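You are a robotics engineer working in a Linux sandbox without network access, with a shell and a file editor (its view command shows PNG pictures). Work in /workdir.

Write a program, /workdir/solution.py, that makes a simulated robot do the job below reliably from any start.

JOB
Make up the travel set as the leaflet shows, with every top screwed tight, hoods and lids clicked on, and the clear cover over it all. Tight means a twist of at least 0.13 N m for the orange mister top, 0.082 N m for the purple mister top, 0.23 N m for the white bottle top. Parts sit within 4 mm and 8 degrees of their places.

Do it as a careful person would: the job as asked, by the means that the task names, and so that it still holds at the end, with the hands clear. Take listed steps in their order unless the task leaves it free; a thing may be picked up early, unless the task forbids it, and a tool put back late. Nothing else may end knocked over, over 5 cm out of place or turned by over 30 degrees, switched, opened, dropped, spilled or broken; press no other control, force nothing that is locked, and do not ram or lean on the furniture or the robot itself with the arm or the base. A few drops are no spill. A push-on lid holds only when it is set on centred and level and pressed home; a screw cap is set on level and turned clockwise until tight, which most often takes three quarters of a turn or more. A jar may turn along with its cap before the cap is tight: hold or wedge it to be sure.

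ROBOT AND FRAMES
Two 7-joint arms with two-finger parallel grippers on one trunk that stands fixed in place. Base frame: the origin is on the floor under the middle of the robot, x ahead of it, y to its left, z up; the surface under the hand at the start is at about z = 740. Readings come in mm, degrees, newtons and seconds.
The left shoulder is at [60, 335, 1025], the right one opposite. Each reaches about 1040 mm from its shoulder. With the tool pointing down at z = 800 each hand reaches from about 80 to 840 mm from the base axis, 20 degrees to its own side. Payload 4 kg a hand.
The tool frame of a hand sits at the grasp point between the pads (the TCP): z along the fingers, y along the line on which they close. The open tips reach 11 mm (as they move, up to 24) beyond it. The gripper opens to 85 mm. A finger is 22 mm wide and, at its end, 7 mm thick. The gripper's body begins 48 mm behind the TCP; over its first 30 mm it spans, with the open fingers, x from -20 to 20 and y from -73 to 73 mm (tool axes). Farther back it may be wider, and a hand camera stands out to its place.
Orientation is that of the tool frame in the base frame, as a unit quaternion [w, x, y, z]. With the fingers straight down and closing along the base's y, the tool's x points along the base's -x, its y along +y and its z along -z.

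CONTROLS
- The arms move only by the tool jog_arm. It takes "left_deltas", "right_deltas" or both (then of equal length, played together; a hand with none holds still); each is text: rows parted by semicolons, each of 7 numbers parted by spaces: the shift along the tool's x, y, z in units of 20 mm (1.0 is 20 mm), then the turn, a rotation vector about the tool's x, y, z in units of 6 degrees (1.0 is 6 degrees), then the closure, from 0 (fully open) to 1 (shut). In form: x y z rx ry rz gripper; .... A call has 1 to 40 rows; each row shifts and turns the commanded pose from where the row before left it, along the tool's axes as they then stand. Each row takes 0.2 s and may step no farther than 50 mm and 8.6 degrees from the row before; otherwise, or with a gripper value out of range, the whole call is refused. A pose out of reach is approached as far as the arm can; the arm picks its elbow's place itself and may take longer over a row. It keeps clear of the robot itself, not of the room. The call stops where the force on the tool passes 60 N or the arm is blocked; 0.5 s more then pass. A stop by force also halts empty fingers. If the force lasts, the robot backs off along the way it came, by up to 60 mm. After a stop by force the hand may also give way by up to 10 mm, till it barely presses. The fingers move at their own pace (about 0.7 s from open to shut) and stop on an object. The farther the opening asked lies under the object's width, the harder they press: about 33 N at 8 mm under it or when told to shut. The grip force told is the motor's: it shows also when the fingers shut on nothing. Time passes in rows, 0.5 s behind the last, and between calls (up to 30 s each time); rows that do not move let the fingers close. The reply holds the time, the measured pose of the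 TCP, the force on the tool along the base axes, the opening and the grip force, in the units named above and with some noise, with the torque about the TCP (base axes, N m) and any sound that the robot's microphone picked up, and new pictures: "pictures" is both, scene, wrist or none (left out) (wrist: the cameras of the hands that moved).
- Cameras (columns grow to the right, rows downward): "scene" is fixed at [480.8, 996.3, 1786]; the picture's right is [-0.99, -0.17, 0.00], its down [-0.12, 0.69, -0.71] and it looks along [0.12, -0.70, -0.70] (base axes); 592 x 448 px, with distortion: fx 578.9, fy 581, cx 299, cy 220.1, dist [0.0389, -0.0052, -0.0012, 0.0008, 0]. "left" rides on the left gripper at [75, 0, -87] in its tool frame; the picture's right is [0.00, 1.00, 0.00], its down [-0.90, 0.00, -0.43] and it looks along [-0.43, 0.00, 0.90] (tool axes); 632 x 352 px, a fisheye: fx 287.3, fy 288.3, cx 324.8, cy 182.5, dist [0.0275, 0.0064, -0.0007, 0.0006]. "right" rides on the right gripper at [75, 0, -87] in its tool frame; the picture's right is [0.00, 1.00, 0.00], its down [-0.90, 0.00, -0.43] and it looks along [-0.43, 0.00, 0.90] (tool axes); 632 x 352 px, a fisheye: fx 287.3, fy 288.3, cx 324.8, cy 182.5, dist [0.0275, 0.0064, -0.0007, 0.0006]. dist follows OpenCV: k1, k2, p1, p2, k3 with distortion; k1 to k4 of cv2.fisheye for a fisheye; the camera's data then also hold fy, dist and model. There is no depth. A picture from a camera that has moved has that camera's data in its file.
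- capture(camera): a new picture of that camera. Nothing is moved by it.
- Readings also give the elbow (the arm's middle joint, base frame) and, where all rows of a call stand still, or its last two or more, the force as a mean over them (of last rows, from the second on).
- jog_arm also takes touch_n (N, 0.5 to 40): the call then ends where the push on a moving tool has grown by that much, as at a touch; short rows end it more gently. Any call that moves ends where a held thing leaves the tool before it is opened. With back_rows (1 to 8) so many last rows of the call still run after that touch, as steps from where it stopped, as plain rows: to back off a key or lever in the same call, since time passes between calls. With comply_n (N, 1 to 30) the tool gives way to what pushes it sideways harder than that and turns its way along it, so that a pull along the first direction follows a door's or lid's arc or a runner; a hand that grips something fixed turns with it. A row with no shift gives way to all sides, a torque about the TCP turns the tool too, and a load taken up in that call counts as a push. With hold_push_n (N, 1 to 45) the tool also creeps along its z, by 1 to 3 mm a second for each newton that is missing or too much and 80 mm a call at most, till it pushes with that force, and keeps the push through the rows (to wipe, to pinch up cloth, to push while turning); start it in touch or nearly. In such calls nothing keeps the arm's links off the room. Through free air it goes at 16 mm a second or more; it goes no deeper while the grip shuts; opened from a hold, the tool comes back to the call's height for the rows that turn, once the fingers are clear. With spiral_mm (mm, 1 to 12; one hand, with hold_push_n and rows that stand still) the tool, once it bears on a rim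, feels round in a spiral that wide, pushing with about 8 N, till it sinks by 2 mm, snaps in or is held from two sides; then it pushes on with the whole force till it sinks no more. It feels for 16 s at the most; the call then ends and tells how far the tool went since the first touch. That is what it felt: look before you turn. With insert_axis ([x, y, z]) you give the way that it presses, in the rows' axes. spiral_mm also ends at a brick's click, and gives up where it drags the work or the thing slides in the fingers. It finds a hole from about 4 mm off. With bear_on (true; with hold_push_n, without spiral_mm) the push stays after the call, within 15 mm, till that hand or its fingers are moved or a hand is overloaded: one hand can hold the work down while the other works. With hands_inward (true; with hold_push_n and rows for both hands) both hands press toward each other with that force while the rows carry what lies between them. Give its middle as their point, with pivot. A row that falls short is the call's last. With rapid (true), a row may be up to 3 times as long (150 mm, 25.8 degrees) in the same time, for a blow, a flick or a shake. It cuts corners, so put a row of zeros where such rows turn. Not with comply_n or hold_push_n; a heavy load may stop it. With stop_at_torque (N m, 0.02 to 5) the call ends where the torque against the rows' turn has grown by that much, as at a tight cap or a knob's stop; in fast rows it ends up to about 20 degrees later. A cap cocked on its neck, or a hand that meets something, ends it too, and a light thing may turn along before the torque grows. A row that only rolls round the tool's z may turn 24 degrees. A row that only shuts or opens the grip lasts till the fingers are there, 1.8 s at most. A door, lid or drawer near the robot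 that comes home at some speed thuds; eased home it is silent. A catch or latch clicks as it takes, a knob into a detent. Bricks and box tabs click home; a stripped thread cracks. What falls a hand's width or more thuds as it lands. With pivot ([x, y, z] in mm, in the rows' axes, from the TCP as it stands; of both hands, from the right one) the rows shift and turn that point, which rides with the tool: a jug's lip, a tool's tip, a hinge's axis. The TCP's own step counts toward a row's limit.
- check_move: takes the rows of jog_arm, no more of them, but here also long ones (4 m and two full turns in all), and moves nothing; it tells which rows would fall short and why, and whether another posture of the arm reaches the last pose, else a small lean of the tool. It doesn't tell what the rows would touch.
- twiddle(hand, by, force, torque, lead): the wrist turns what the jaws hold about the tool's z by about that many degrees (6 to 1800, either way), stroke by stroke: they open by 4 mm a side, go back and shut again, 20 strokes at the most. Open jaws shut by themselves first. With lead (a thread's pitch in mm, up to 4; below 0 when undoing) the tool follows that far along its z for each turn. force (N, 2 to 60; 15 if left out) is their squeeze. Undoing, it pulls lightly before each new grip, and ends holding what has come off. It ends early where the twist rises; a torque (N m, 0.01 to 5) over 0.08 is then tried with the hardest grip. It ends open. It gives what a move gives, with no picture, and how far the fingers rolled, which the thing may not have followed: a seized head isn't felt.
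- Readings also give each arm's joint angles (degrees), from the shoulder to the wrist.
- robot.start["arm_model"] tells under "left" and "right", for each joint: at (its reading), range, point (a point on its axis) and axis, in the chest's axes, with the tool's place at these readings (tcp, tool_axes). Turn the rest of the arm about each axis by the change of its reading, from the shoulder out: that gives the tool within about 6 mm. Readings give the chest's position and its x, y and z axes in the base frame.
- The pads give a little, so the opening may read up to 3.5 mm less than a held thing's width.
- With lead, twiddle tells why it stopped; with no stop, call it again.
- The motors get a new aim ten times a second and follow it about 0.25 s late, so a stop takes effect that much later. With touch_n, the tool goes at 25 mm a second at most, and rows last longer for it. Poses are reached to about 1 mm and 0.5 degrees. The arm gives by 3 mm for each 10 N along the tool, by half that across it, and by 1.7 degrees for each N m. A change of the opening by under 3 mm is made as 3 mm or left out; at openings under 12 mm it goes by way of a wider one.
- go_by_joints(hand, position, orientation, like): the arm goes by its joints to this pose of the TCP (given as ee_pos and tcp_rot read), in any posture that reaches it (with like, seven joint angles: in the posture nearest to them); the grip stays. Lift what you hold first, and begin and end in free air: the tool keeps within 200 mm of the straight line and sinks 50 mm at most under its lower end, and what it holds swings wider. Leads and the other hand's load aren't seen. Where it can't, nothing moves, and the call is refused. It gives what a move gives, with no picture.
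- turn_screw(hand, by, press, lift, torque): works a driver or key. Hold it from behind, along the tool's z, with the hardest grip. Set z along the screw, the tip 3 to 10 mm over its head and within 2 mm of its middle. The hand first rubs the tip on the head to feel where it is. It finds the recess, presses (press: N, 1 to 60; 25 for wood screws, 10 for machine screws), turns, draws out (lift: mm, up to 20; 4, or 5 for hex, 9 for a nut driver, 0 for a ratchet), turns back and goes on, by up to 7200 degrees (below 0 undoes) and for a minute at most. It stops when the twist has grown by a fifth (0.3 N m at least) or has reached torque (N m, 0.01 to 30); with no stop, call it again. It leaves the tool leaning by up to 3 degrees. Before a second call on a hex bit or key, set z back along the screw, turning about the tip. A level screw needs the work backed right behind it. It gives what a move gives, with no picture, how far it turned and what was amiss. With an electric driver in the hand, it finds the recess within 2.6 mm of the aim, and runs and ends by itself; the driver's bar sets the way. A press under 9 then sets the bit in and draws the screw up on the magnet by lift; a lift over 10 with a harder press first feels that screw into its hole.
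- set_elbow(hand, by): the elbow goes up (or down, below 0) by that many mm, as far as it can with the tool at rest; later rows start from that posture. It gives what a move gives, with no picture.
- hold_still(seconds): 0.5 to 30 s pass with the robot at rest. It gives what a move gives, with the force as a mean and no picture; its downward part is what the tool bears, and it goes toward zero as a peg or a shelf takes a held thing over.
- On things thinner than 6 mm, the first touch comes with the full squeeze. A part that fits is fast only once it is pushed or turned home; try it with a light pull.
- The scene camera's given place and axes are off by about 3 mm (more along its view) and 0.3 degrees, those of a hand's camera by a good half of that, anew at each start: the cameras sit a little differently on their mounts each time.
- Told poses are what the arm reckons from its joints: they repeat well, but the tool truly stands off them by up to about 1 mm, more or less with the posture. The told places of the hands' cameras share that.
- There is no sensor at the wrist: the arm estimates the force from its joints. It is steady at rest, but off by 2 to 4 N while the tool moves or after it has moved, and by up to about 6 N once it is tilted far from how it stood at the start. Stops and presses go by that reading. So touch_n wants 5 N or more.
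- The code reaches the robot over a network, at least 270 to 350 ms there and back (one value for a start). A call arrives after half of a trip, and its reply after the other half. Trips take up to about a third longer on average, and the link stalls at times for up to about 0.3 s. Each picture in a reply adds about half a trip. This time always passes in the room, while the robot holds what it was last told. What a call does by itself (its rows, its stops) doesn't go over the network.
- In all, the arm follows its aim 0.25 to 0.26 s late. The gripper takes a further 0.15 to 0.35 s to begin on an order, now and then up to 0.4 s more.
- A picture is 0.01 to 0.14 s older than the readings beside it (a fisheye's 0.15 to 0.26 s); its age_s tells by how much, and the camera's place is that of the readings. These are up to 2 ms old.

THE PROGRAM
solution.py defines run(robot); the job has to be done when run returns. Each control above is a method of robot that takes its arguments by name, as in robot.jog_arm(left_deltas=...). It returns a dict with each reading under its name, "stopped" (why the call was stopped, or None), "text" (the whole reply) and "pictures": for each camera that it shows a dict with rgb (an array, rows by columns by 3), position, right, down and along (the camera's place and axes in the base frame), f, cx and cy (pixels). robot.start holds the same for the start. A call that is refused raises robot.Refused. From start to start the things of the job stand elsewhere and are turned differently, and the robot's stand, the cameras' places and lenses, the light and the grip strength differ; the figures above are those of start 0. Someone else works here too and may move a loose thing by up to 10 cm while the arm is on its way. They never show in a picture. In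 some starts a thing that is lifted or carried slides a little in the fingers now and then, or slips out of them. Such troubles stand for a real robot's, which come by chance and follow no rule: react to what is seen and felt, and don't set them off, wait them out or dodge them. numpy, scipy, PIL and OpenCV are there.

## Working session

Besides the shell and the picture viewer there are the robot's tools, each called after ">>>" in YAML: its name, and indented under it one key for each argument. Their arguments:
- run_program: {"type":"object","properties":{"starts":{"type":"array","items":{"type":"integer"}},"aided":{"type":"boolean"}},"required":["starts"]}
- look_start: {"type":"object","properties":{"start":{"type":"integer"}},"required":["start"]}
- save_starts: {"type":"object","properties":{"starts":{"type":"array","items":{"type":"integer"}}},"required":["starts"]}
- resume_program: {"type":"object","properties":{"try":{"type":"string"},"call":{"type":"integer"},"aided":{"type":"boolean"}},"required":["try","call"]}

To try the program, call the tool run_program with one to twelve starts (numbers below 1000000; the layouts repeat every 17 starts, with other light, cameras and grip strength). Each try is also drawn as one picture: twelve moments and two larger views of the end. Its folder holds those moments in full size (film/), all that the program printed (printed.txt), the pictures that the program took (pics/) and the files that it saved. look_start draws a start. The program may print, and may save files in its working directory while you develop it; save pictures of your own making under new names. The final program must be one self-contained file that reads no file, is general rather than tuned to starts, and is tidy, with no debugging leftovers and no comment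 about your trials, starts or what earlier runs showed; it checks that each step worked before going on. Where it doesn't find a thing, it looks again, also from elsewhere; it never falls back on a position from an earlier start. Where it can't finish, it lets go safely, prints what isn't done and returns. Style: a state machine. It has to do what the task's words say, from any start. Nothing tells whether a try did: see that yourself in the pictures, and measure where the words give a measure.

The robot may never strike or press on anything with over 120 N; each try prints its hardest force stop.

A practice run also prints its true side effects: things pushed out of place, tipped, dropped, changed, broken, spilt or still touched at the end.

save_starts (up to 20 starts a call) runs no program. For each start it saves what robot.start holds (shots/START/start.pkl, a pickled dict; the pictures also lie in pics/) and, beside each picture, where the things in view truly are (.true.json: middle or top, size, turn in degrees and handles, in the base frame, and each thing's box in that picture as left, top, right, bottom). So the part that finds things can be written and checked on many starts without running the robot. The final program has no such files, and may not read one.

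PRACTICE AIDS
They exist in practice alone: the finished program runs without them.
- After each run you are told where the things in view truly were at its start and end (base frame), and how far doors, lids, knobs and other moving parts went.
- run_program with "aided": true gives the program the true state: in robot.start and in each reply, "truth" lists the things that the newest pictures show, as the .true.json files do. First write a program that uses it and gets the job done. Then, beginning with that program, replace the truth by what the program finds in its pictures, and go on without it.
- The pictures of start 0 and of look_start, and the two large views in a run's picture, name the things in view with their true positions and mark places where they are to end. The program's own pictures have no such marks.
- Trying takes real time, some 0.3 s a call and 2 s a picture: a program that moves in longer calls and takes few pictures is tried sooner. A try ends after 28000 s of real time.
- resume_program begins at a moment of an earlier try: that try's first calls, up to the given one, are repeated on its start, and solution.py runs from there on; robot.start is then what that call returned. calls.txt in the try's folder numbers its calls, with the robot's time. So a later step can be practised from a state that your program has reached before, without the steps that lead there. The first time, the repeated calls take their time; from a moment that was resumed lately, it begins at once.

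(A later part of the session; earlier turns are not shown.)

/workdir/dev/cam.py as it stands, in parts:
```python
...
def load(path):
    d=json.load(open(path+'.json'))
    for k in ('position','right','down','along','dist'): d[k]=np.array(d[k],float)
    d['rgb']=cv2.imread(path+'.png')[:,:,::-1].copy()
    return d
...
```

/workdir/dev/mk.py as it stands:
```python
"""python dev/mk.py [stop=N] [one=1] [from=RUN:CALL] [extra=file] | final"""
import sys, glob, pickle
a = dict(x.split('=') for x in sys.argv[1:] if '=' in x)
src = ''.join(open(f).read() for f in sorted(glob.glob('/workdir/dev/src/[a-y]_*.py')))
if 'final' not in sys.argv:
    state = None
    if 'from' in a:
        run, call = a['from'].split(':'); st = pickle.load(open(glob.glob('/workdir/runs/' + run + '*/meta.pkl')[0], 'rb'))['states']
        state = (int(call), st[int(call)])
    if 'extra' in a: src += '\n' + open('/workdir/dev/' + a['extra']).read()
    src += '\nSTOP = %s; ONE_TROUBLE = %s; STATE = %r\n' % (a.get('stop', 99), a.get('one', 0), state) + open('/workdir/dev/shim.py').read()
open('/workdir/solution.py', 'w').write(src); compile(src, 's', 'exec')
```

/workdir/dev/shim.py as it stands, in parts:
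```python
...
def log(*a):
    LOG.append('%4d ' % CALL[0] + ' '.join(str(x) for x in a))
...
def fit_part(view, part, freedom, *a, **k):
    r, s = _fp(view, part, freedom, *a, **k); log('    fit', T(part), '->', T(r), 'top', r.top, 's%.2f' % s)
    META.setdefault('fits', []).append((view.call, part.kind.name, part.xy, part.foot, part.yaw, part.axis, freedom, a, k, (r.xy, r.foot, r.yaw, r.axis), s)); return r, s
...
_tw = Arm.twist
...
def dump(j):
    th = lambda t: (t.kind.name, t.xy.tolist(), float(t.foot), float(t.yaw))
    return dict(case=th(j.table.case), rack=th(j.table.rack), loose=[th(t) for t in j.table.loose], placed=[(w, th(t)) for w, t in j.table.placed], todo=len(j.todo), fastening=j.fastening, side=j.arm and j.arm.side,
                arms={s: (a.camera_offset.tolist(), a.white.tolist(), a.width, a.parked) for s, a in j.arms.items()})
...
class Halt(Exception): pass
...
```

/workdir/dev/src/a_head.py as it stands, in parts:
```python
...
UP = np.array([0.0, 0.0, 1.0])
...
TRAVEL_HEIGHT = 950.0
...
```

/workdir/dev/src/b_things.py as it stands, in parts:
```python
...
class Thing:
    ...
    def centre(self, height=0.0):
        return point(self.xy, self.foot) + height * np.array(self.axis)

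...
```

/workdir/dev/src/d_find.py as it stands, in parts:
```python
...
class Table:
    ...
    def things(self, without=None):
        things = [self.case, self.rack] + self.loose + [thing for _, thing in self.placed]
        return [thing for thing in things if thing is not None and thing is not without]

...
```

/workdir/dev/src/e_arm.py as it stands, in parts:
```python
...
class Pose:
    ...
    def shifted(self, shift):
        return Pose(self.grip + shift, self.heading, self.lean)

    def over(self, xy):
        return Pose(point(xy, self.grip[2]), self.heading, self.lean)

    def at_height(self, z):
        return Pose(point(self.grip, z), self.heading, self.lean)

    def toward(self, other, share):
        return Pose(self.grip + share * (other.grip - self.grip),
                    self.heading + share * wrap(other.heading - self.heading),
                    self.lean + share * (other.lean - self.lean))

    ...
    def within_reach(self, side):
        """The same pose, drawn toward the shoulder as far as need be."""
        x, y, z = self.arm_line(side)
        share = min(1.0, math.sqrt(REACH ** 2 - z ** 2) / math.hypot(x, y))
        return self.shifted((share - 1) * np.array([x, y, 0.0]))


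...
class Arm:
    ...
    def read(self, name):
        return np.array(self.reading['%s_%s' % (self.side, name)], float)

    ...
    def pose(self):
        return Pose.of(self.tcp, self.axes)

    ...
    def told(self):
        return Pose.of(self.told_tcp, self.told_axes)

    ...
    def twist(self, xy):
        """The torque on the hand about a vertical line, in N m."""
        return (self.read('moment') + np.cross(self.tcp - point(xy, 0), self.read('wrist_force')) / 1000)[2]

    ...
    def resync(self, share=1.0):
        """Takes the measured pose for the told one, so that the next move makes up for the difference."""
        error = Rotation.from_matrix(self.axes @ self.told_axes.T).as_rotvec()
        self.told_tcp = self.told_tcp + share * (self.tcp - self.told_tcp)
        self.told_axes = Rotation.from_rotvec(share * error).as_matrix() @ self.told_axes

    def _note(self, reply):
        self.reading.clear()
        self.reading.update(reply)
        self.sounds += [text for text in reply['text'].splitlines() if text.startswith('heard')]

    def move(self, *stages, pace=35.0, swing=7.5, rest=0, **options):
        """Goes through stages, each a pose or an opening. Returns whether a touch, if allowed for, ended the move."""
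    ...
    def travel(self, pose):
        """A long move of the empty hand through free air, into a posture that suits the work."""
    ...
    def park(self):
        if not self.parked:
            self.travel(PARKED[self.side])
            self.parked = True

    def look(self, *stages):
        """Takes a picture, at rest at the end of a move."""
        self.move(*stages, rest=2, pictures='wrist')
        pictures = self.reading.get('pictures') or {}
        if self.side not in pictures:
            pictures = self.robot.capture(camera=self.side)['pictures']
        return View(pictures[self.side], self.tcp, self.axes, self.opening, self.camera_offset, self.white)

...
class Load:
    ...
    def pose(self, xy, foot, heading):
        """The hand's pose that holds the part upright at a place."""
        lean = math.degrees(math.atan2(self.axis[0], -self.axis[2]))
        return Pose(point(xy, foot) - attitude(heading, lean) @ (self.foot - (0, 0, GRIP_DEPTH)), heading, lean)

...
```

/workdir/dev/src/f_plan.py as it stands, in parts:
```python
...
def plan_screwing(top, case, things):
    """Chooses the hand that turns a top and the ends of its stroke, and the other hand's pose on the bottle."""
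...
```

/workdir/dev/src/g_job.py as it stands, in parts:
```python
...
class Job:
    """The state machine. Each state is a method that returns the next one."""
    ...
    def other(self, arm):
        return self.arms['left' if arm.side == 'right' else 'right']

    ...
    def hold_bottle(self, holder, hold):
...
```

```bash
cd /workdir && grep -c "stop_at_torque" runs/*/calls.txt | grep -v ":0"; grep -c twiddle runs/*/calls.txt | grep -v ":0"; grep -c hold_still runs/*/calls.txt | grep -v ":0"; head -5 runs/029_start0/calls.txt | cut -c1-300; ls runs/029_start0; ls dev
```

```text
runs/019_start0/calls.txt:1
runs/020_start0/calls.txt:1
runs/021_start0/calls.txt:1
runs/022_start0/calls.txt:1
1 9.4 s go_by_joints
2 19.9 s go_by_joints
3 21.6 s jog_arm
4 24.7 s jog_arm
5 27.4 s jog_arm
calls.txt
film
film.png
log.txt
meta.pkl
pics
printed.txt
solution.py
base.py
cam.py
data.py
e1.py
e10.py
e11.py
e12.py
e13.py
e14.py
e15.py
e16.py
e2.py
e3.py
e4.py
e5.py
e6.py
e7.py
e8.py
e9.py
lib.py
mk.py
mont.py
shim.py
src
t_plan.py
worlds.pkl
```

```bash
cd /workdir && grep -l "stop_at_torque" runs/*/solution.py; grep -l twiddle runs/*/solution.py; grep -n "stop_at_torque\|twiddle" dev/e*.py | cut -c1-260
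```

```text
(no output)
```

```bash
cd /workdir && cat > dev/x1.py <<'EOF'
def screw(self):
    step, grasp, table, top = self.step, self.grasp, self.table, self.part
    side, first, last, hold = plan_screwing(top, table.case, table.things())
    self.arm = arm = self.arms[side]
    holder = self.other(arm)
    entry = first.toward(last, np.clip((first.heading - hold.heading - math.copysign(95, first.heading - hold.heading))
                                       / (first.heading - last.heading), 0, 1))
    holder.park()
    arm.travel(entry.at_height(1000).shifted(-200 * entry.ahead))
    self.hold_bottle(holder, hold)
    arm.move(grasp.wide, entry.at_height(TRAVEL_HEIGHT).within_reach(side))
    view = arm.look(entry.at_height(top.top[2] + 22).within_reach(side))
    seen, support = fit_part(view, top, (3, 3, 1, 0.5, 0.5, 0), (8, 5, 3, 2))
    entry, first, last = (pose.over(seen.centre(10)) for pose in (entry, first, last))
    arm.resync()
    arm.move(grasp.loose, entry, pace=5, touch_n=8)
    log(arm.reading['text']); log(list(arm.reading))
    for s in (0.5, 0.5, 0.5, 0.5, 2, 2, 2, 2, 5, 5):
        arm._note(self.robot.hold_still(seconds=s)); log('still', s, holder.read('moment'), arm.read('moment'), holder.read('wrist_force'))
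    log(arm.reading['text']); log(list(arm.reading))
    turned = 0
    for i in range(17):
        sunk = (step.seat - step.home) * min(1.0, turned / 450) * UP
        arm.move(grasp.loose, first.shifted(-sunk))
        if np.linalg.norm(arm.pose.grip - arm.told.grip) > 1.2:
            arm.resync()
        arm.move(first.shifted(-sunk), grasp.width - 9, first.shifted(-sunk - 3 * UP), rest=1)
        try:
            arm.move(last.shifted(-sunk - 4 * UP), swing=3, stop_at_torque=0.12)
        except Trouble as e:
            log('STOP', e)
        turned += first.heading - arm.pose.heading
        arm._note(self.robot.hold_still(seconds=1.5)); log('still', turned, holder.read('moment'), arm.read('moment'), holder.twist(top.xy), arm.twist(top.xy))
        if i % 3 == 2 or i > 9: arm.look()
    raise Halt()
Job.screw = screw
EOF
python dev/mk.py one=1 from=029:217 extra=x1.py
```

```text
(no output)
```

>>> resume_program:
  try: "029_start0"
  call: 217
  aided: true

```text
start 0: the program ran to its end; ended at 789 s after 99 calls; force stops 0; side effects: kit mister1 is still touched; kit mister1 top is still touched; picture: runs/030_start0/film.png
truly, at the start (base frame, mm): travel case middle [733.0, 34.0, 755.0], turned -96.0 degrees; mister bottle middle [632.0, -172.0, 785.0], turned -102.0 degrees; mister bottle middle [641.0, -237.0, 785.0], turned -86.0 degrees; green squeeze bottle middle [606.0, 38.0, 783.0], turned -95.0 degrees; yellow squeeze bottle middle [536.0, -132.0, 783.0], turned -110.0 degrees; pink squeeze bottle middle [565.0, -18.0, 783.0], turned -95.0 degrees; cream pot middle [584.0, 211.0, 755.0], turned -81.0 degrees; cream pot middle [543.0, 115.0, 755.0], turned -74.0 degrees; travel funnel middle [563.0, 290.0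, 767.0], turned -107.0 degrees; dropper middle [725.0, -347.0, 788.0], turned -114.0 degrees; cream spatula middle [746.0, -301.0, 785.0], turned -114.0 degrees; case cover middle [734.0, 432.0, 806.0], turned -3.0 degrees; orange mister top middle [773.0, -242.0, 803.0], turned -114.0 degrees; orange mister hood middle [652.0, -306.0, 752.0], turned -89.0 degrees; purple mister top middle [796.0, -192.0, 803.0], turned -114.0 degrees; purple mister hood middle [581.0, -367.0, 752.0], turned -70.0 degrees
truly, at the end (base frame, mm): travel case middle [737.0, 34.0, 755.0], turned -97.0 degrees; mister bottle middle [781.0, 149.0, 793.0], turned -74.0 degrees; mister bottle middle [775.0, 91.0, 793.0], turned -36.0 degrees; green squeeze bottle middle [768.0, 30.0, 791.0], turned -41.0 degrees; yellow squeeze bottle middle [761.0, -29.0, 791.0], turned -95.0 degrees; pink squeeze bottle middle [755.0, -89.0, 791.0], turned -124.0 degrees; cream pot middle [584.0, 211.0, 755.0], turned -81.0 degrees; cream pot middle [543.0, 115.0, 755.0], turned -74.0 degrees; travel funnel middle [563.0, 290.0, 767.0], turned -107.0 degrees; dropper middle [725.0, -347.0, 788.0], turned -114.0 degrees; cream spatula middle [746.0, -302.0, 785.0], turned -114.0 degrees; case cover middle [734.0, 432.0, 806.0], turned -3.0 degrees; orange mister top middle [781.0, 149.0, 809.0], turned -177.0 degrees; orange mister hood middle [652.0, -306.0, 752.0], turned -89.0 degrees; purple mister top middle [775.0, 91.0, 810.0], turned -77.0 degrees; white bottle top middle [524.0, -192.0, 751.0], turned -94.0 degrees
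left | 14 | cpu 1
```

```bash
cd /workdir; sed -n '/time_s/,$p' runs/030_start0/log.txt | cut -c1-230 | head -190
```

```text
 228 time_s: 579.4
left_ee_pos: [757.8, 94.0, 799.9]
left_tcp_rot: [0.08, 0.811, -0.119, 0.567]
left_wrist_force: [3.1, -0.5, -2.0]
left_moment: [-0.29, -0.14, -0.1]
left_opening: 32.0
left_grip_force: 28.4
left_joint angles: [24.3, 63.4, 6.2, 103.8, -3.5, -56.6, -4.7]
left_elbow: [405.8, 180.1, 1212.0]
right_ee_pos: [771.8, 79.1, 852.7]
right_tcp_rot: [-0.28, 0.694, 0.57, 0.338]
right_wrist_force: [1.2, -1.6, 0.8]
right_moment: [0.18, 0.11, 0.41]
right_opening: 31.4
right_grip_force: 0.0
right_joint angles: [-1.7, 92.9, -100.7, 40.9, 62.3, 56.8, 50.2]
right_elbow: [480.0, -354.8, 1010.1]
right joints allow a turn about the tool's z of: [240.0, -120.0]
chest position: [0.2, -0.0, 1024.9]
chest axes: [[1.0, 0.0, 0.0], [0.0, 1.0, 0.0], [0.0, 0.0, 1.0]]
 228 ['stopped', 'text', 'time_s', 'left_ee_pos', 'left_tcp_rot', 'left_wrist_force', 'left_moment', 'left_opening', 'left_grip_force', 'left_joint angles', 'left_elbow', 'right_ee_pos', 'right_tcp_rot', 'right_wrist_force', 'righ
 229   . hol r 581s [773.6   88.4  845.53] h78.9 l52.1 r-0.2 F [1.3, -1.6, 0.8] o 31.4 0.1 J   
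 229 still 0.5 [-0.28 -0.13 -0.08] [0.18 0.11 0.41] [ 3.1 -0.5 -2. ]
 230   . hol r 582s [773.6   88.5  845.53] h78.9 l52.1 r-0.2 F [1.3, -1.6, 0.8] o 31.4 0.1 J   
 230 still 0.5 [-0.29 -0.15 -0.11] [0.18 0.11 0.42] [ 3.1 -0.5 -2. ]
 231   . hol r 584s [773.6   88.4  845.53] h78.9 l52.1 r-0.2 F [1.3, -1.6, 0.8] o 31.4 0.0 J   
 231 still 0.5 [-0.29 -0.14 -0.1 ] [0.17 0.11 0.42] [ 3.1 -0.5 -2. ]
 232   . hol r 585s [773.6   88.4  845.53] h78.9 l52.1 r-0.2 F [1.2, -1.6, 0.8] o 31.4 0.1 J   
 232 still 0.5 [-0.26 -0.14 -0.1 ] [0.18 0.1  0.41] [ 3.1 -0.5 -2. ]
 233   . hol r 588s [773.6   88.5  845.53] h78.9 l52.1 r-0.2 F [1.3, -1.6, 0.7] o 31.4 0.1 J   
 233 still 2 [-0.25 -0.16 -0.09] [0.19 0.11 0.42] [ 3.2 -0.5 -2. ]
 234   . hol r 591s [773.6   88.4  845.53] h78.9 l52.1 r-0.2 F [1.3, -1.6, 0.7] o 31.4 0.1 J   
 234 still 2 [-0.29 -0.15 -0.09] [0.19 0.11 0.42] [ 3.2 -0.5 -1.9]
 235   . hol r 594s [773.6   88.4  845.53] h78.9 l52.1 r-0.2 F [1.2, -1.6, 0.7] o 31.4 0.1 J   
 235 still 2 [-0.27 -0.14 -0.11] [0.18 0.11 0.42] [ 3.2 -0.5 -1.9]
 236   . hol r 596s [773.6   88.4  845.53] h78.9 l52.1 r-0.2 F [1.3, -1.6, 0.7] o 31.4 0.0 J   
 236 still 2 [-0.26 -0.14 -0.08] [0.2  0.11 0.43] [ 3.2 -0.5 -1.9]
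 237   . hol r 602s [773.6   88.4  845.53] h78.9 l52.1 r-0.2 F [1.3, -1.6, 0.7] o 31.4 0.1 J   
 237 still 5 [-0.28 -0.13 -0.08] [0.18 0.12 0.42] [ 3.2 -0.5 -1.9]
 238   . hol r 608s [773.6   88.4  845.53] h78.9 l52.1 r-0.2 F [1.2, -1.5, 0.7] o 31.4 0.0 J   
 238 still 5 [-0.26 -0.16 -0.08] [0.18 0.11 0.42] [ 3.3 -0.6 -2. ]
 238 time_s: 608.1
left_ee_pos: [757.8, 94.0, 799.9]
left_tcp_rot: [0.08, 0.811, -0.119, 0.567]
left_wrist_force: [3.3, -0.6, -2.0]
left_mean force: [3.25, -0.54, -1.93]
left_moment: [-0.26, -0.16, -0.08]
left_opening: 32.0
left_grip_force: 27.5
left_joint angles: [24.3, 63.4, 6.2, 103.8, -3.5, -56.6, -4.7]
left_elbow: [405.8, 180.1, 1212.0]
right_ee_pos: [771.8, 79.1, 852.9]
right_tcp_rot: [-0.28, 0.694, 0.57, 0.338]
right_wrist_force: [1.2, -1.5, 0.7]
right_mean force: [1.28, -1.49, 0.72]
right_moment: [0.18, 0.11, 0.42]
right_opening: 31.4
right_grip_force: 0.0
right_joint angles: [-1.7, 92.9, -100.7, 40.9, 62.3, 56.8, 50.2]
right_elbow: [480.0, -354.8, 1010.1]
chest position: [0.2, -0.0, 1024.9]
chest axes: [[1.0, 0.0, 0.0], [0.0, 1.0, 0.0], [0.0, 0.0, 1.0]]
 238 ['stopped', 'text', 'time_s', 'left_ee_pos', 'left_tcp_rot', 'left_wrist_force', 'left_mean force', 'left_moment', 'left_opening', 'left_grip_force', 'left_joint angles', 'left_elbow', 'right_ee_pos', 'right_tcp_rot', 'right_
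 239   . jog r 609s [773.33  88.23 844.44] h84.2 l52.1 r-0.2 F [1.6, -1.7, -0.9] o 31.4 0.1 J   
 240   . jog r 611s [774.38  88.88 846.28] h84.3 l51.8 r0.4 F [-1.5, -1.4, 2.9] o 24.1 26.2 J   
 241   . jog r 614s [773.77  89.01 845.91] h51.8 l52.0 r0.2 F [-1.0, -1.3, 2.0] o 24.1 26.5 J   
 242   . hol r 617s [773.79  88.92 845.93] h51.8 l52.1 r0.2 F [-1.1, -1.3, 1.8] o 24.1 26.0 J   
 242     twist -0.10 [ 4.5  1.2 -0.9] 32.0
 242     twist 0.36 [-1.1 -1.3  1.8] 24.1
 242 still 32.51740428411998 [-0.25 -0.05 -0.06] [ 0.45 -0.04  0.36] -0.09816002043720554 0.3573951838211005
 243   . jog r 620s [775.55  88.11 845.51] h84.5 l52.0 r0.3 F [1.8, 0.0, -1.5] o 31.4 0.1 J   
 244   . jog r 622s [774.49  88.81 846.02] h84.3 l52.0 r0.4 F [-0.2, -1.0, 1.8] o 24.1 26.4 J   
 245   . jog r 624s [774.42  88.58 845.89] h79.7 l51.9 r0.2 F [2.0, -1.2, -0.9] o 24.1 26.4 J   ['stopped in row 3 (right hand): the torque grew by the amount asked; the commanded pose is now the measured one']
 245 STOP the right arm stopped: stopped in row 3 (right hand): the torque grew by the amount asked; the commanded pose is now the measured one
 246   . hol r 626s [774.43  88.9  845.91] h79.7 l52.0 r0.3 F [2.3, -1.1, -1.3] o 24.1 26.3 J   
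 246     twist -0.02 [ 3.3 -1.3 -1.2] 31.7
 246     twist 0.38 [ 2.3 -1.1 -1.3] 24.1
 246 still 37.11531900454184 [-0.05  0.   -0.02] [0.3  0.04 0.36] -0.015506680709894052 0.3840009892769142
 247   . jog r 628s [775.12  87.7  844.99] h84.4 l51.9 r-0.0 F [1.4, -1.8, -1.6] o 31.4 0.1 J   
 248   . jog r 630s [774.52  88.31 845.21] h84.5 l52.0 r0.1 F [0.7, -2.7, 1.2] o 24.4 26.8 J   
 249   . jog r 633s [773.79  89.09 845.03] h52.2 l52.1 r-0.1 F [0.5, -1.2, 2.7] o 24.4 26.6 J   
 250   . hol r 635s [773.89  88.99 845.03] h52.2 l52.1 r-0.1 F [0.4, -1.2, 3.0] o 24.4 27.3 J   
 250     twist -0.02 [ 5.1  1.  -1.8] 32.0
 250     twist 0.37 [ 0.4 -1.2  3. ] 24.4
 250 still 69.19965909106593 [-0.05 -0.01  0.02] [0.43 0.1  0.36] -0.020544793648468836 0.3692345349367798
 251   . jog r 637s [773.89  88.99 845.03] h52.2 l52.1 r-0.1 F [0.4, -1.2, 2.9] o 24.4 27.2 J   
 251     truth travel case [736, 33] y-96 t0 [740, 770]; orange mister [780, 149] y-177 t0 [756, 862]; purple mister [775, 90] y-164 t0 [759, 865]; white bottle  [524, -192] y-94 t0 [740, 762]
 252   . jog r 640s [774.47  88.12 843.82] h84.6 l52.0 r-0.1 F [2.7, -0.2, -0.7] o 31.7 0.0 J   
 253   . jog r 643s [774.59  88.31 844.01] h84.6 l52.0 r-0.0 F [2.3, -0.8, 3.2] o 24.4 32.2 J   
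 254   . jog r 646s [773.89  89.   844.04] h52.2 l52.2 r-0.2 F [-1.6, -2.3, 4.8] o 24.4 32.2 J   
 255   . hol r 648s [773.92  88.99 844.05] h52.1 l52.2 r-0.1 F [-1.3, -2.2, 4.7] o 24.4 32.4 J   
 255     twist -0.08 [ 5.5  1.8 -0.9] 32.0
 255     twist 0.26 [-1.3 -2.2  4.7] 24.4
 255 still 101.33112216288117 [-0.25 -0.05 -0.03] [0.28 0.07 0.26] -0.08363597823223037 0.25986470599311656
 256   . jog r 652s [774.21  88.73 843.74] h84.4 l52.1 r-0.1 F [2.1, -1.1, -1.0] o 31.4 0.2 J   
 257   . jog r 654s [774.3   88.74 843.24] h84.4 l52.2 r-0.1 F [1.3, -0.9, 3.0] o 24.1 32.0 J   
 258   . jog r 656s [774.27  88.88 843.25] h78.0 l52.2 r-0.0 F [1.8, -1.1, 0.0] o 24.1 32.5 J   ['stopped in row 3 (right hand): the torque grew by the amount asked; the commanded pose is now the measured one']
 258 STOP the right arm stopped: stopped in row 3 (right hand): the torque grew by the amount asked; the commanded pose is now the measured one
 259   . hol r 658s [774.37  89.08 843.25] h78.0 l52.2 r-0.0 F [1.7, -0.9, -0.7] o 24.1 32.9 J   
 259     twist 0.03 [ 3.4 -0.4 -1.6] 31.7
 259     twist 0.22 [ 1.7 -0.9 -0.7] 24.1
 259 still 107.64411501927319 [-0.25 -0.07  0.04] [0.35 0.03 0.2 ] 0.028814521311976142 0.21769576248817757
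 260   . jog r 660s [774.47  88.75 845.17] h84.3 l52.3 r0.2 F [1.9, -1.8, -1.7] o 31.4 0.0 J   
 261   . jog r 662s [774.37  88.75 844.77] h84.3 l52.3 r0.2 F [1.4, -2.9, 1.8] o 24.1 26.6 J   
 262   . jog r 666s [774.31  88.55 844.24] h55.8 l52.2 r-0.2 F [-0.3, -0.3, -1.2] o 24.1 26.6 J   ['stopped in row 11 (right hand): the torque grew by the amount asked; the commanded pose is now the measured one']
 262 STOP the right arm stopped: stopped in row 11 (right hand): the torque grew by the amount asked; the commanded pose is now the measured one
 263   . hol r 668s [774.21  88.95 844.24] h55.8 l52.2 r-0.2 F [0.0, -0.4, -2.2] o 24.1 26.7 J   
 263     twist -0.15 [ 3.   0.1 -1.1] 31.7
 263     twist 0.18 [ 0.  -0.4 -2.2] 24.1
 263 still 136.10772525699494 [-0.23 -0.05 -0.13] [ 0.32 -0.2   0.18] -0.14678151179261423 0.18163914390410826
 264   . jog r 670s [774.21  88.95 844.24] h55.8 l52.2 r-0.2 F [0.0, -0.4, -2.3] o 24.1 26.7 J   
 264     truth travel case [736, 33] y-96 t0 [740, 770]; orange mister [780, 149] y-177 t0 [756, 862]; purple mister [775, 90] y128 t0 [758, 865]; white bottle  [524, -192] y-94 t0 [740, 762]
 265   . jog r 672s [773.75  88.84 844.36] h84.3 l52.3 r0.1 F [2.0, 0.1, -0.3] o 31.4 0.1 J   
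 266   . jog r 674s [774.29  88.72 844.63] h84.2 l52.1 r0.2 F [1.4, 0.8, 2.8] o 24.1 26.2 J   
 267   . jog r 676s [774.15  88.87 844.75] h69.4 l52.2 r0.1 F [2.6, -0.1, 0.2] o 24.1 26.5 J   ['stopped in row 6 (right hand): the torque grew by the amount asked; the commanded pose is now the measured one']
 267 STOP the right arm stopped: stopped in row 6 (right hand): the torque grew by the amount asked; the commanded pose is now the measured one
 268   . hol r 679s [774.15  89.17 844.75] h69.4 l52.2 r0.1 F [2.7, 0.5, -0.4] o 24.1 26.4 J   
 268     twist -0.21 [ 3.7 -0.2 -0.7] 31.7
 268     twist 0.46 [ 2.7  0.5 -0.4] 24.1
 268 still 151.03320471993794 [-0.26  0.08 -0.19] [0.13 0.2  0.44] -0.20671722322173672 0.4648015168849362
 269   . jog r 681s [774.56  89.1  844.01] h84.1 l52.0 r-0.1 F [0.3, -1.8, 0.5] o 31.4 0.1 J   
 270   . jog r 684s [774.59  88.81 843.82] h84.0 l52.1 r-0.1 F [-0.5, -1.7, 4.0] o 24.1 32.2 J   
 271   . jog r 687s [773.75  89.33 843.41] h51.7 l52.0 r-0.1 F [-1.2, 0.1, 4.9] o 24.1 32.3 J   
 272   . hol r 689s [773.85  89.33 843.41] h51.7 l52.0 r-0.1 F [-1.1, 0.1, 5.0] o 24.1 32.0 J   
 272     twist -0.11 [ 4.2  0.5 -1.5] 31.7
 272     twist 0.19 [-1.1  0.1  5. ] 24.1
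 272 still 183.6685873065627 [-0.27 -0.06 -0.08] [0.07 0.27 0.2 ] -0.10990934602335733 0.19070818015672159
 273   . jog r 693s [774.74  88.39 843.  ] h83.9 l51.9 r0.3 F [3.3, 1.0, 1.5] o 31.4 0.0 J   
 274   . jog r 695s [774.65  88.   842.01] h83.9 l52.0 r0.4 F [1.6, 1.7, 5.1] o 24.1 26.3 J   
 275   . jog r 699s [773.75  88.56 841.84] h51.8 l52.2 r-0.1 F [0.1, 0.6, 3.9] o 24.1 26.2 J   
 276   . hol r 702s [773.75  88.55 841.83] h51.8 l52.1 r-0.1 F [0.2, 0.6, 3.9] o 24.1 26.3 J   
 276     twist -0.00 [ 4.7 -1.4 -2. ] 31.7
 276     twist 0.36 [0.2 0.6 3.9] 24.1
 276 still 216.14286992589777 [-0.2  -0.09  0.  ] [0.3  0.2  0.36] -0.004927033448274358 0.3586998357560651
 277   . jog r 703s [773.75  88.55 841.83] h51.8 l52.1 r-0.1 F [0.2, 0.7, 3.9] o 24.1 26.6 J   
 277     truth travel case [736, 33] y-96 t0 [740, 770]; orange mister [780, 149] y-177 t0 [756, 862]; purple mister [775, 90] y49 t1 [758, 864]; white bottle  [524, -192] y-94 t0 [740, 762]
 278   . jog r 707s [774.88  87.79 841.99] h84.1 l51.9 r-0.0 F [2.0, 0.3, -1.0] o 31.4 0.1 J   
 279   . jog r 709s [774.58  88.79 844.09] h84.1 l51.9 r-0.0 F [1.0, -1.7, 3.2] o 24.4 26.8 J   
 280   . jog r 711s [774.19  88.73 844.11] h72.9 l52.0 r0.1 F [1.9, 0.1, -0.8] o 24.4 26.7 J   ['stopped in row 6 (right hand): the torque grew by the amount asked; the commanded pose is now the measured one']
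 280 STOP the right arm stopped: stopped in row 6 (right hand): the torque grew by the amount asked; the commanded pose is now the measured one
 281   . hol r 713s [774.28  88.74 844.11] h73.0 l52.0 r0.1 F [2.1, 0.2, -1.3] o 24.4 26.8 J   
 281     twist 0.05 [ 3.5 -1.  -1.4] 31.7
 281     twist 0.26 [ 2.1  0.2 -1.3] 24.4
 281 still 227.5704652467155 [-0.13 -0.03  0.05] [0.25 0.14 0.24] 0.04592251297425231 0.26110521997633485
 282   . jog r 715s [774.57  88.72 843.13] h84.3 l52.1 r0.3 F [0.9, -0.8, -1.3] o 31.4 0.0 J   
 283   . jog r 717s [774.72  88.71 843.43] h84.1 l52.1 r0.4 F [0.6, -1.8, 2.1] o 24.1 32.3 J   
 284   . jog r 719s [774.14  88.78 843.74] h73.5 l52.2 r0.3 F [-0.3, -1.8, 1.0] o 24.1 32.1 J   ['stopped in row 5 (right hand): the torque grew by the amount asked; the commanded pose is now the measured one']
 284 STOP the right arm stopped: stopped in row 5 (right hand): the torque grew by the amount asked; the commanded pose is now the measured one
 285   . hol r 722s [774.22  88.77 843.73] h73.5 l52.1 r0.3 F [-0.2, -1.9, 0.3] o 24.1 32.1 J   
 285     twist -0.07 [ 3.4 -0.3 -1.2] 31.7
 285     twist 0.02 [-0.2 -1.9  0.3] 24.1
 285 still 238.4118260411351 [-0.15  0.03 -0.06] [ 0.37 -0.05  0.02] -0.0733552646640509 0.020807381932286755
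 286   . jog r 723s [774.22  88.77 843.73] h73.5 l52.1 r0.3 F [-0.3, -1.9, 0.2] o 24.1 32.4 J   
 286     truth travel case [737, 33] y-96 t0 [740, 770]; orange mister [780, 149] y-177 t0 [756, 862]; purple mister [775, 90] y27 t1 [758, 864]; white bottle  [524, -192] y-94 t0 [740, 762]
 287   . jog r 725s [774.87  89.11 843.71] h84.2 l52.0 r0.2 F [1.2, -0.8, -0.1] o 31.4 0.3 J   
 288   . jog r 727s [774.67  88.41 843.61] h84.2 l52.0 r0.2 F [0.7, 0.3, 3.0] o 24.1 26.4 J   
 289   . jog r 730s [774.    88.24 843.61] h67.6 l52.0 r-0.0 F [1.8, -0.7, -1.5] o 24.1 26.4 J   ['stopped in row 8 (right hand): the torque grew by the amount asked; the commanded pose is now the measured one']
 289 STOP the right arm stopped: stopped in row 8 (right hand): the torque grew by the amount asked; the commanded pose is now the measured one
 290   . hol r 732s [774.03  88.43 843.61] h67.5 l52.0 r0.1 F [1.5, -0.8, -2.4] o 24.1 27.1 J   
 290     twist 0.06 [ 4.3 -0.2 -0.9] 31.7
 290     twist 0.29 [ 1.5 -0.8 -2.4] 24.1
 290 still 255.10135100811976 [-0.17  0.02  0.08] [ 0.41 -0.14  0.27] 0.060058431614945854 0.287367424899923
 291   . jog r 734s [774.11  88.63 843.6 ] h67.6 l51.9 r0.1 F [1.7, -2.0, -2.3] o 24.1 26.7 J   
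 291     truth travel case [737, 33] y-96 t0 [740, 770]; orange mister [780, 149] y-177 t0 [756, 862]; purple mister [775, 90] y10 t0 [757, 864]; white bottle  [524, -192] y-94 t0 [740, 762]
 292   . jog r 736s [773.93  89.59 844.1 ] h84.0 l51.9 r0.3 F [2.4, -0.7, -1.0] o 31.4 0.0 J   
 293   . jog r 739s [774.59  87.79 843.18] h84.5 l51.8 r-0.0 F [0.6, -1.9, 2.4] o 24.1 32.2 J   
 294   . jog r 741s [773.56  87.89 842.98] h67.1 l51.8 r-0.1 F [1.7, -0.1, -0.4] o 24.1 32.5 J   ['stopped in row 8 (right hand): the torque grew by the amount asked; the commanded pose is now the measured one']
 294 STOP the right arm stopped: stopped in row 8 (right hand): the torque grew by the amount asked; the commanded pose is now the measured one
 295   . hol r 744s [773.76  87.99 842.98] h67.1 l51.8 r-0.1 F [1.7, 0.1, -0.3] o 24.1 32.9 J   
 295     twist 0.10 [ 3.9 -0.6 -1.3] 31.7
 295     twist 0.18 [ 1.7  0.1 -0.3] 24.1
 295 still 272.3029660413526 [-0.04 -0.11  0.11] [0.24 0.19 0.16] 0.0970404722945991 0.17771790272790688
 296   . jog r 745s [773.76  87.99 842.98] h67.1 l51.8 r-0.1 F [1.8, 0.2, -0.3] o 24.1 32.1 J   
 296     truth travel case [737, 34] y-96 t0 [740, 770]; orange mister [781, 149] y-177 t0 [756, 862]; purple mister [775, 90] y-7 t0 [757, 863]; white bottle  [524, -192] y-94 t0 [740, 762]
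 297   . jog r 747s [775.1   89.47 843.28] h84.6 l52.4 r0.0 F [1.5, -1.0, -0.7] o 31.4 0.0 J   
 298   . jog r 750s [774.84  87.08 843.18] h84.1 l51.8 r-0.3 F [-0.8, -1.5, 3.2] o 24.4 27.3 J   
 299   . jog r 752s [774.43  87.06 843.36] h79.3 l51.7 r-0.1 F [2.8, -2.4, 1.3] o 24.4 26.9 J   ['stopped in row 3 (right hand): the torque grew by the amount asked; the commanded pose is now the measured one']
 299 STOP the right arm stopped: stopped in row 3 (right hand): the torque grew by the amount asked; the commanded pose is now the measured one
 300   . hol r 754s [774.53  87.06 843.26] h79.3 l51.7 r-0.1 F [3.1, -1.8, 0.5] o 24.4 27.4 J   
 300     twist -0.09 [ 4.6 -0.4 -0.3] 31.7
 300     twist 0.39 [ 3.1 -1.8  0.5] 24.4
 300 still 277.2723046724354 [-0.15  0.3  -0.07] [0.2  0.19 0.35] -0.09053416901465872 0.3878436975580139
 301   . jog r 755s [774.53  87.06 843.26] h79.3 l51.7 r-0.1 F [3.1, -1.9, 0.5] o 24.4 27.1 J   
 301     truth travel case [737, 34] y-96 t0 [740, 770]; orange mister [781, 149] y-177 t0 [756, 862]; purple mister [775, 90] y-12 t0 [757, 863]; white bottle  [524, -192] y-94 t0 [740, 762]
 302   . jog r 757s [774.7   88.53 843.73] h84.3 l52.1 r-0.3 F [1.5, -2.1, 0.4] o 31.7 0.1 J   
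 303   . jog r 760s [774.71  88.74 843.55] h84.3 l52.2 r-0.3 F [0.1, -2.2, 3.2] o 24.1 32.5 J   
 304   . jog r 762s [774.19  88.28 843.64] h67.4 l52.2 r-0.4 F [2.3, -1.1, 0.5] o 24.1 32.3 J   ['stopped in row 7 (right hand): the torque grew by the amount asked; the commanded pose is now the measured one']
 304 STOP the right arm stopped: stopped in row 7 (right hand): the torque grew by the amount asked; the commanded pose is now the measured one
 305   . hol r 765s [774.23  88.55 843.64] h67.3 l52.2 r-0.2 F [2.0, -1.3, 0.5] o 24.1 31.6 J   
 305     twist -0.02 [ 4.1 -1.2 -0.7] 31.7
```

```bash
cd /workdir && cat > dev/x2.py <<'EOF'
def screw(self):
    step, grasp, table, top = self.step, self.grasp, self.table, self.part
    side, first, last, hold = plan_screwing(top, table.case, table.things())
    self.arm = arm = self.arms[side]
    holder = self.other(arm)
    holder.width = 24
    first, last = (pose.over((774.3, 88.8)) for pose in (first, last))
    sunk = 3.0 * UP
    def rd(tag):
        log('   ', tag, 'holder', holder.read('moment'), holder.read('wrist_force'), '%.2f' % _tw(holder, top.xy), 'h%.2f' % holder.pose.heading, 'arm', arm.read('moment'), '%.2f' % _tw(arm, top.xy), 'h%.2f' % arm.pose.heading, 'told %.2f' % arm.told.heading)
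    for i in range(10):
        arm.move(grasp.loose, first.shifted(-sunk), rest=2); rd('open')
        if np.linalg.norm(arm.pose.grip - arm.told.grip) > 1.2:
            arm.resync()
        arm.move(first.shifted(-sunk), grasp.width - 9, first.shifted(-sunk - 3 * UP), rest=3); rd('shut')
        arm.move(last.shifted(-sunk - 4 * UP), swing=5, rest=3); rd('END ')
        arm.look(); rd('end2')
        arm.move(grasp.loose, rest=3); rd('rel ')
    raise Halt()
Job.screw = screw
EOF
python - <<'EOF'
import pickle
m=pickle.load(open('/workdir/runs/030_start0/meta.pkl','rb'))
m['states'][316]=m['states'][217]
pickle.dump(m,open('/workdir/runs/030_start0/meta.pkl','wb'))
EOF
tail -3 runs/030_start0/calls.txt; python dev/mk.py one=1 from=030:316 extra=x2.py
```

```text
314 785.0 s jog_arm
315 787.3 s hold_still
316 788.6 s jog_arm
```

>>> resume_program:
  try: "030_start0"
  call: 316
  aided: true

```text
start 0: the program ran to its end; ended at 914 s after 50 calls; force stops 0; side effects: kit mister1 is still touched; picture: runs/031_start0/film.png
truly, at the start (base frame, mm): travel case middle [733.0, 34.0, 755.0], turned -96.0 degrees; mister bottle middle [632.0, -172.0, 785.0], turned -102.0 degrees; mister bottle middle [641.0, -237.0, 785.0], turned -86.0 degrees; green squeeze bottle middle [606.0, 38.0, 783.0], turned -95.0 degrees; yellow squeeze bottle middle [536.0, -132.0, 783.0], turned -110.0 degrees; pink squeeze bottle middle [565.0, -18.0, 783.0], turned -95.0 degrees; cream pot middle [584.0, 211.0, 755.0], turned -81.0 degrees; cream pot middle [543.0, 115.0, 755.0], turned -74.0 degrees; travel funnel middle [563.0, 290.0, 767.0], turned -107.0 degrees; dropper middle [725.0, -347.0, 788.0], turned -114.0 degrees; cream spatula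 middle [746.0, -301.0, 785.0], turned -114.0 degrees; case cover middle [734.0, 432.0, 806.0], turned -3.0 degrees; orange mister top middle [773.0, -242.0, 803.0], turned -114.0 degrees; orange mister hood middle [652.0, -306.0, 752.0], turned -89.0 degrees; purple mister top middle [796.0, -192.0, 803.0], turned -114.0 degrees; purple mister hood middle [581.0, -367.0, 752.0], turned -70.0 degrees
truly, at the end (base frame, mm): travel case middle [737.0, 35.0, 755.0], turned -96.0 degrees; mister bottle middle [781.0, 150.0, 793.0], turned -74.0 degrees; mister bottle middle [775.0, 91.0, 793.0], turned -37.0 degrees; green squeeze bottle middle [769.0, 31.0, 791.0], turned -41.0 degrees; yellow squeeze bottle middle [761.0, -28.0, 791.0], turned -95.0 degrees; pink squeeze bottle middle [755.0, -88.0, 791.0], turned -124.0 degrees; cream pot middle [584.0, 211.0, 755.0], turned -81.0 degrees; cream pot middle [543.0, 115.0, 755.0], turned -74.0 degrees; travel funnel middle [563.0, 290.0, 767.0], turned -107.0 degrees; dropper middle [725.0, -347.0, 788.0], turned -114.0 degrees; case cover middle [734.0, 432.0, 806.0], turned -3.0 degrees; orange mister top middle [781.0, 150.0, 809.0], turned -177.0 degrees; orange mister hood middle [652.0, -306.0, 752.0], turned -89.0 degrees; purple mister top middle [775.0, 91.0, 809.0], turned 176.0 degrees; purple mister hood middle [581.0, -367.0, 752.0], turned -70.0 degrees; white bottle top middle [524.0, -192.0, 751.0], turned -94.0 degrees
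left | 14 | cpu 1
```

```bash
cd /workdir; grep -v "  \. jog\|twist" runs/031_start0/log.txt | sed 's/travel case.*purple mister//; s/; white.*//' | cut -c1-200; grep -i "heard\|crack" runs/031_start0/log.txt
```

```text
 316 == fasten purple mister top at well 2
 316 == screw purple mister top at well 2
 317     open holder [0.01 0.03 0.04] [ 4.  -0.7 -0.8] 0.03 h-16.48 arm [0.34 0.15 0.36] 0.40 h84.24 told 84.30
 318     shut holder [0.   0.01 0.05] [ 4.2 -0.7 -0.9] 0.04 h-16.33 arm [0.36 0.17 0.36] 0.39 h84.20 told 84.30
 319     END  holder [ 0.03 -0.21  0.09] [ 5.4 -0.9 -2. ] 0.07 h-16.42 arm [0.28 0.12 0.27] 0.28 h51.78 told 51.80
 320     truth  [775, 91] y-109 t0 [756, 862]
 320     end2 holder [ 0.03 -0.21  0.07] [ 5.4 -1.  -2. ] 0.06 h-16.48 arm [0.28 0.1  0.27] 0.28 h51.78 told 51.80
 321     rel  holder [ 0.   -0.16  0.07] [ 4.3 -0.8 -1.9] 0.06 h-16.33 arm [0.3  0.05 0.2 ] 0.21 h51.73 told 51.80
 322     open holder [ 0.   -0.32  0.01] [ 3.8 -0.7 -2.6] -0.00 h-16.33 arm [0.44 0.15 0.41] 0.43 h84.35 told 84.30
 323     shut holder [-0.03 -0.27  0.05] [ 3.2 -0.5 -2.4] 0.04 h-16.33 arm [0.39 0.24 0.49] 0.51 h84.42 told 84.30
 324     END  holder [-0.05 -0.32 -0.01] [ 5.4 -0.2 -2.4] -0.04 h-16.42 arm [0.3  0.13 0.27] 0.28 h51.73 told 51.80
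 325     truth  [776, 91] y-141 t0 [756, 862]
 325     end2 holder [-0.06 -0.33 -0.01] [ 5.4 -0.4 -2.4] -0.03 h-16.33 arm [0.32 0.12 0.27] 0.28 h51.73 told 51.80
 326     rel  holder [-0.01 -0.18  0.13] [ 3.8 -1.4 -1.6] 0.13 h-16.48 arm [0.4  0.12 0.3 ] 0.32 h51.71 told 51.80
 327     open holder [-0.1  -0.08  0.02] [ 3.7 -0.5 -1.6] 0.01 h-16.33 arm [0.22 0.06 0.26] 0.28 h84.09 told 84.30
 328     shut holder [-0.12 -0.1   0.04] [ 3.6 -0.1 -1.7] 0.02 h-16.33 arm [ 0.45 -0.03  0.12] 0.12 h84.49 told 84.30
 329     END  holder [-0.02 -0.12 -0.24] [ 5.4  0.7 -1.3] -0.28 h-16.58 arm [0.22 0.11 0.52] 0.53 h51.78 told 51.80
 330     truth  [775, 91] y-174 t0 [756, 862]
 330     end2 holder [-0.02 -0.1  -0.21] [ 5.6  0.6 -1.2] -0.25 h-16.58 arm [0.22 0.11 0.53] 0.54 h51.87 told 51.80
 331     rel  holder [-0.08 -0.06 -0.09] [ 3.6 -0.3 -1.2] -0.10 h-16.33 arm [ 0.3  -0.08  0.37] 0.39 h51.89 told 51.80
 332     open holder [-0.04 -0.05 -0.04] [ 3.4 -0.6 -1.2] -0.05 h-16.33 arm [ 0.28 -0.04  0.24] 0.26 h84.13 told 84.30
 333     shut holder [-0.01 -0.03 -0.02] [ 3.2 -0.5 -1.1] -0.03 h-16.48 arm [0.12 0.04 0.11] 0.12 h84.02 told 84.30
 334     END  holder [-0.17  0.1  -0.53] [ 0.9 -1.8 -0.7] -0.51 h-17.32 arm [ 0.27 -0.07  0.48] 0.49 h52.63 told 51.80
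 335     truth  [774, 89] y175 t0 [756, 862]
 335     end2 holder [-0.18  0.1  -0.52] [ 1.  -1.7 -0.8] -0.50 h-17.32 arm [ 0.28 -0.09  0.46] 0.47 h52.58 told 51.80
 336     rel  holder [-0.19  0.04 -0.06] [ 4.1 -0.7 -2.3] -0.07 h-16.33 arm [ 0.33 -0.17  0.21] 0.21 h52.79 told 51.80
 337     open holder [-0.19 -0.03 -0.05] [ 3.9 -0.8 -2.2] -0.06 h-16.33 arm [0.28 0.18 0.37] 0.40 h84.06 told 84.30
 338     shut holder [-0.18  0.   -0.07] [ 3.7 -0.8 -2.1] -0.08 h-16.33 arm [0.32 0.19 0.28] 0.30 h84.06 told 84.30
 339     END  holder [-0.15  0.1  -0.48] [ 0.9 -2.2 -0.5] -0.45 h-17.19 arm [ 0.26 -0.11  0.35] 0.35 h52.40 told 51.80
 340     truth  [774, 89] y176 t0 [756, 862]
 340     end2 holder [-0.12  0.13 -0.47] [ 0.9 -2.3 -0.6] -0.44 h-17.19 arm [ 0.26 -0.1   0.34] 0.34 h52.40 told 51.80
 341     rel  holder [-0.15  0.09 -0.17] [ 2.8  0.  -1.7] -0.19 h-16.33 arm [0.11 0.07 0.17] 0.17 h52.95 told 51.80
 342     open holder [-0.2   0.1  -0.14] [ 3.1  0.  -1.9] -0.16 h-16.33 arm [ 0.56 -0.1   0.27] 0.28 h84.09 told 84.30
 343     shut holder [-0.21  0.16 -0.19] [ 3.4  0.4 -1.6] -0.21 h-16.42 arm [ 0.47 -0.07  0.13] 0.13 h84.16 told 84.30
 344     END  holder [-0.08 -0.02 -0.68] [ 0.9 -1.4 -1.9] -0.66 h-17.09 arm [ 0.24 -0.06  0.53] 0.54 h52.08 told 51.80
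 345     truth  [774, 89] y175 t0 [756, 862]
 345     end2 holder [-0.08 -0.02 -0.66] [ 1.  -1.5 -2. ] -0.64 h-17.09 arm [ 0.25 -0.07  0.54] 0.55 h52.08 told 51.80
 346     rel  holder [-0.05  0.11 -0.26] [ 4.4 -0.6 -0.6] -0.28 h-16.33 arm [0.04 0.21 0.35] 0.36 h52.28 told 51.80
 347     open holder [-0.01 -0.06 -0.06] [ 3.9 -1.3 -1.4] -0.06 h-16.33 arm [0.5  0.01 0.15] 0.17 h84.31 told 84.30
 348     shut holder [-0.06  0.1  -0.08] [ 4.4 -1.2 -1.1] -0.09 h-16.31 arm [0.2  0.02 0.  ] 0.01 h84.31 told 84.30
 349     END  holder [ 0.06 -0.27 -0.48] [ 0.9 -1.6 -2.3] -0.46 h-17.19 arm [ 0.21 -0.04  0.44] 0.45 h52.37 told 51.80
 350     truth  [774, 89] y175 t1 [756, 862]
 350     end2 holder [ 0.04 -0.26 -0.43] [ 0.7 -1.4 -2.4] -0.41 h-17.19 arm [ 0.23 -0.04  0.44] 0.45 h52.37 told 51.80
 351     rel  holder [-0.19 -0.16  0.06] [ 2.7 -1.1 -1.8] 0.06 h-16.33 arm [ 0.26 -0.11  0.2 ] 0.21 h52.69 told 51.80
 352     open holder [-0.18 -0.1   0.02] [ 2.8 -0.8 -1.6] 0.02 h-16.33 arm [ 0.3  -0.01  0.08] 0.09 h84.34 told 84.30
 353     shut holder [-0.2  -0.04  0.03] [ 2.8 -0.6 -1.5] 0.02 h-16.42 arm [0.29 0.   0.02] 0.03 h84.13 told 84.30
 354     END  holder [ 0.06 -0.08 -0.46] [ 1.3 -1.5 -1.8] -0.44 h-17.22 arm [ 0.2  -0.24  0.65] 0.67 h52.31 told 51.80
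 355     truth  [774, 89] y175 t1 [756, 862]
 355     end2 holder [ 0.03 -0.05 -0.41] [ 1.  -1.6 -2. ] -0.39 h-17.19 arm [ 0.31 -0.22  0.56] 0.58 h52.26 told 51.80
 356     rel  holder [-0.29  0.    0.07] [ 3.6 -0.6 -1.1] 0.06 h-16.33 arm [ 0.31 -0.13  0.09] 0.09 h52.95 told 51.80
 357     open holder [-0.28  0.01  0.08] [ 3.2 -0.4 -1. ] 0.07 h-16.33 arm [0.38 0.25 0.28] 0.31 h84.02 told 84.30
 358     shut holder [-0.24  0.04  0.03] [ 3.3 -0.4 -1.1] 0.02 h-16.33 arm [0.16 0.23 0.25] 0.27 h83.98 told 84.30
 359     END  holder [-0.04 -0.05 -0.53] [ 0.7 -2.1 -1.5] -0.50 h-17.28 arm [ 0.09 -0.08  0.67] 0.69 h52.28 told 51.80
 360     truth  [774, 89] y175 t1 [756, 862]
 360     end2 holder [-0.07 -0.06 -0.5 ] [ 0.6 -2.1 -1.5] -0.47 h-17.19 arm [ 0.08 -0.07  0.66] 0.68 h52.28 told 51.80
 361     rel  holder [-0.21 -0.02 -0.02] [ 2.4 -0.2 -1.5] -0.03 h-16.33 arm [ 0.23 -0.11  0.26] 0.27 h52.51 told 51.80
 362     open holder [-0.18  0.    0.02] [ 3.  -0.4 -1.6] 0.01 h-16.33 arm [ 0.19 -0.12  0.09] 0.09 h83.87 told 84.30
 363     shut holder [-0.18  0.01  0.03] [ 3.2 -0.3 -1.6] 0.02 h-16.48 arm [-0.04  0.08  0.27] 0.29 h84.45 told 84.30
 364     END  holder [-0.1  -0.18 -0.37] [ 1.  -0.9 -1.3] -0.36 h-17.19 arm [ 0.3  -0.21  0.56] 0.58 h52.79 told 51.80
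 365     truth  [774, 89] y175 t1 [756, 862]
 365     end2 holder [-0.12 -0.18 -0.35] [ 1.  -0.9 -1.3] -0.34 h-17.19 arm [ 0.3  -0.2   0.56] 0.58 h52.79 told 51.80
 366     rel  holder [-0.08 -0.12  0.19] [ 4.1 -0.7 -1.5] 0.18 h-16.33 arm [0.15 0.05 0.32] 0.33 h53.06 told 51.80
```

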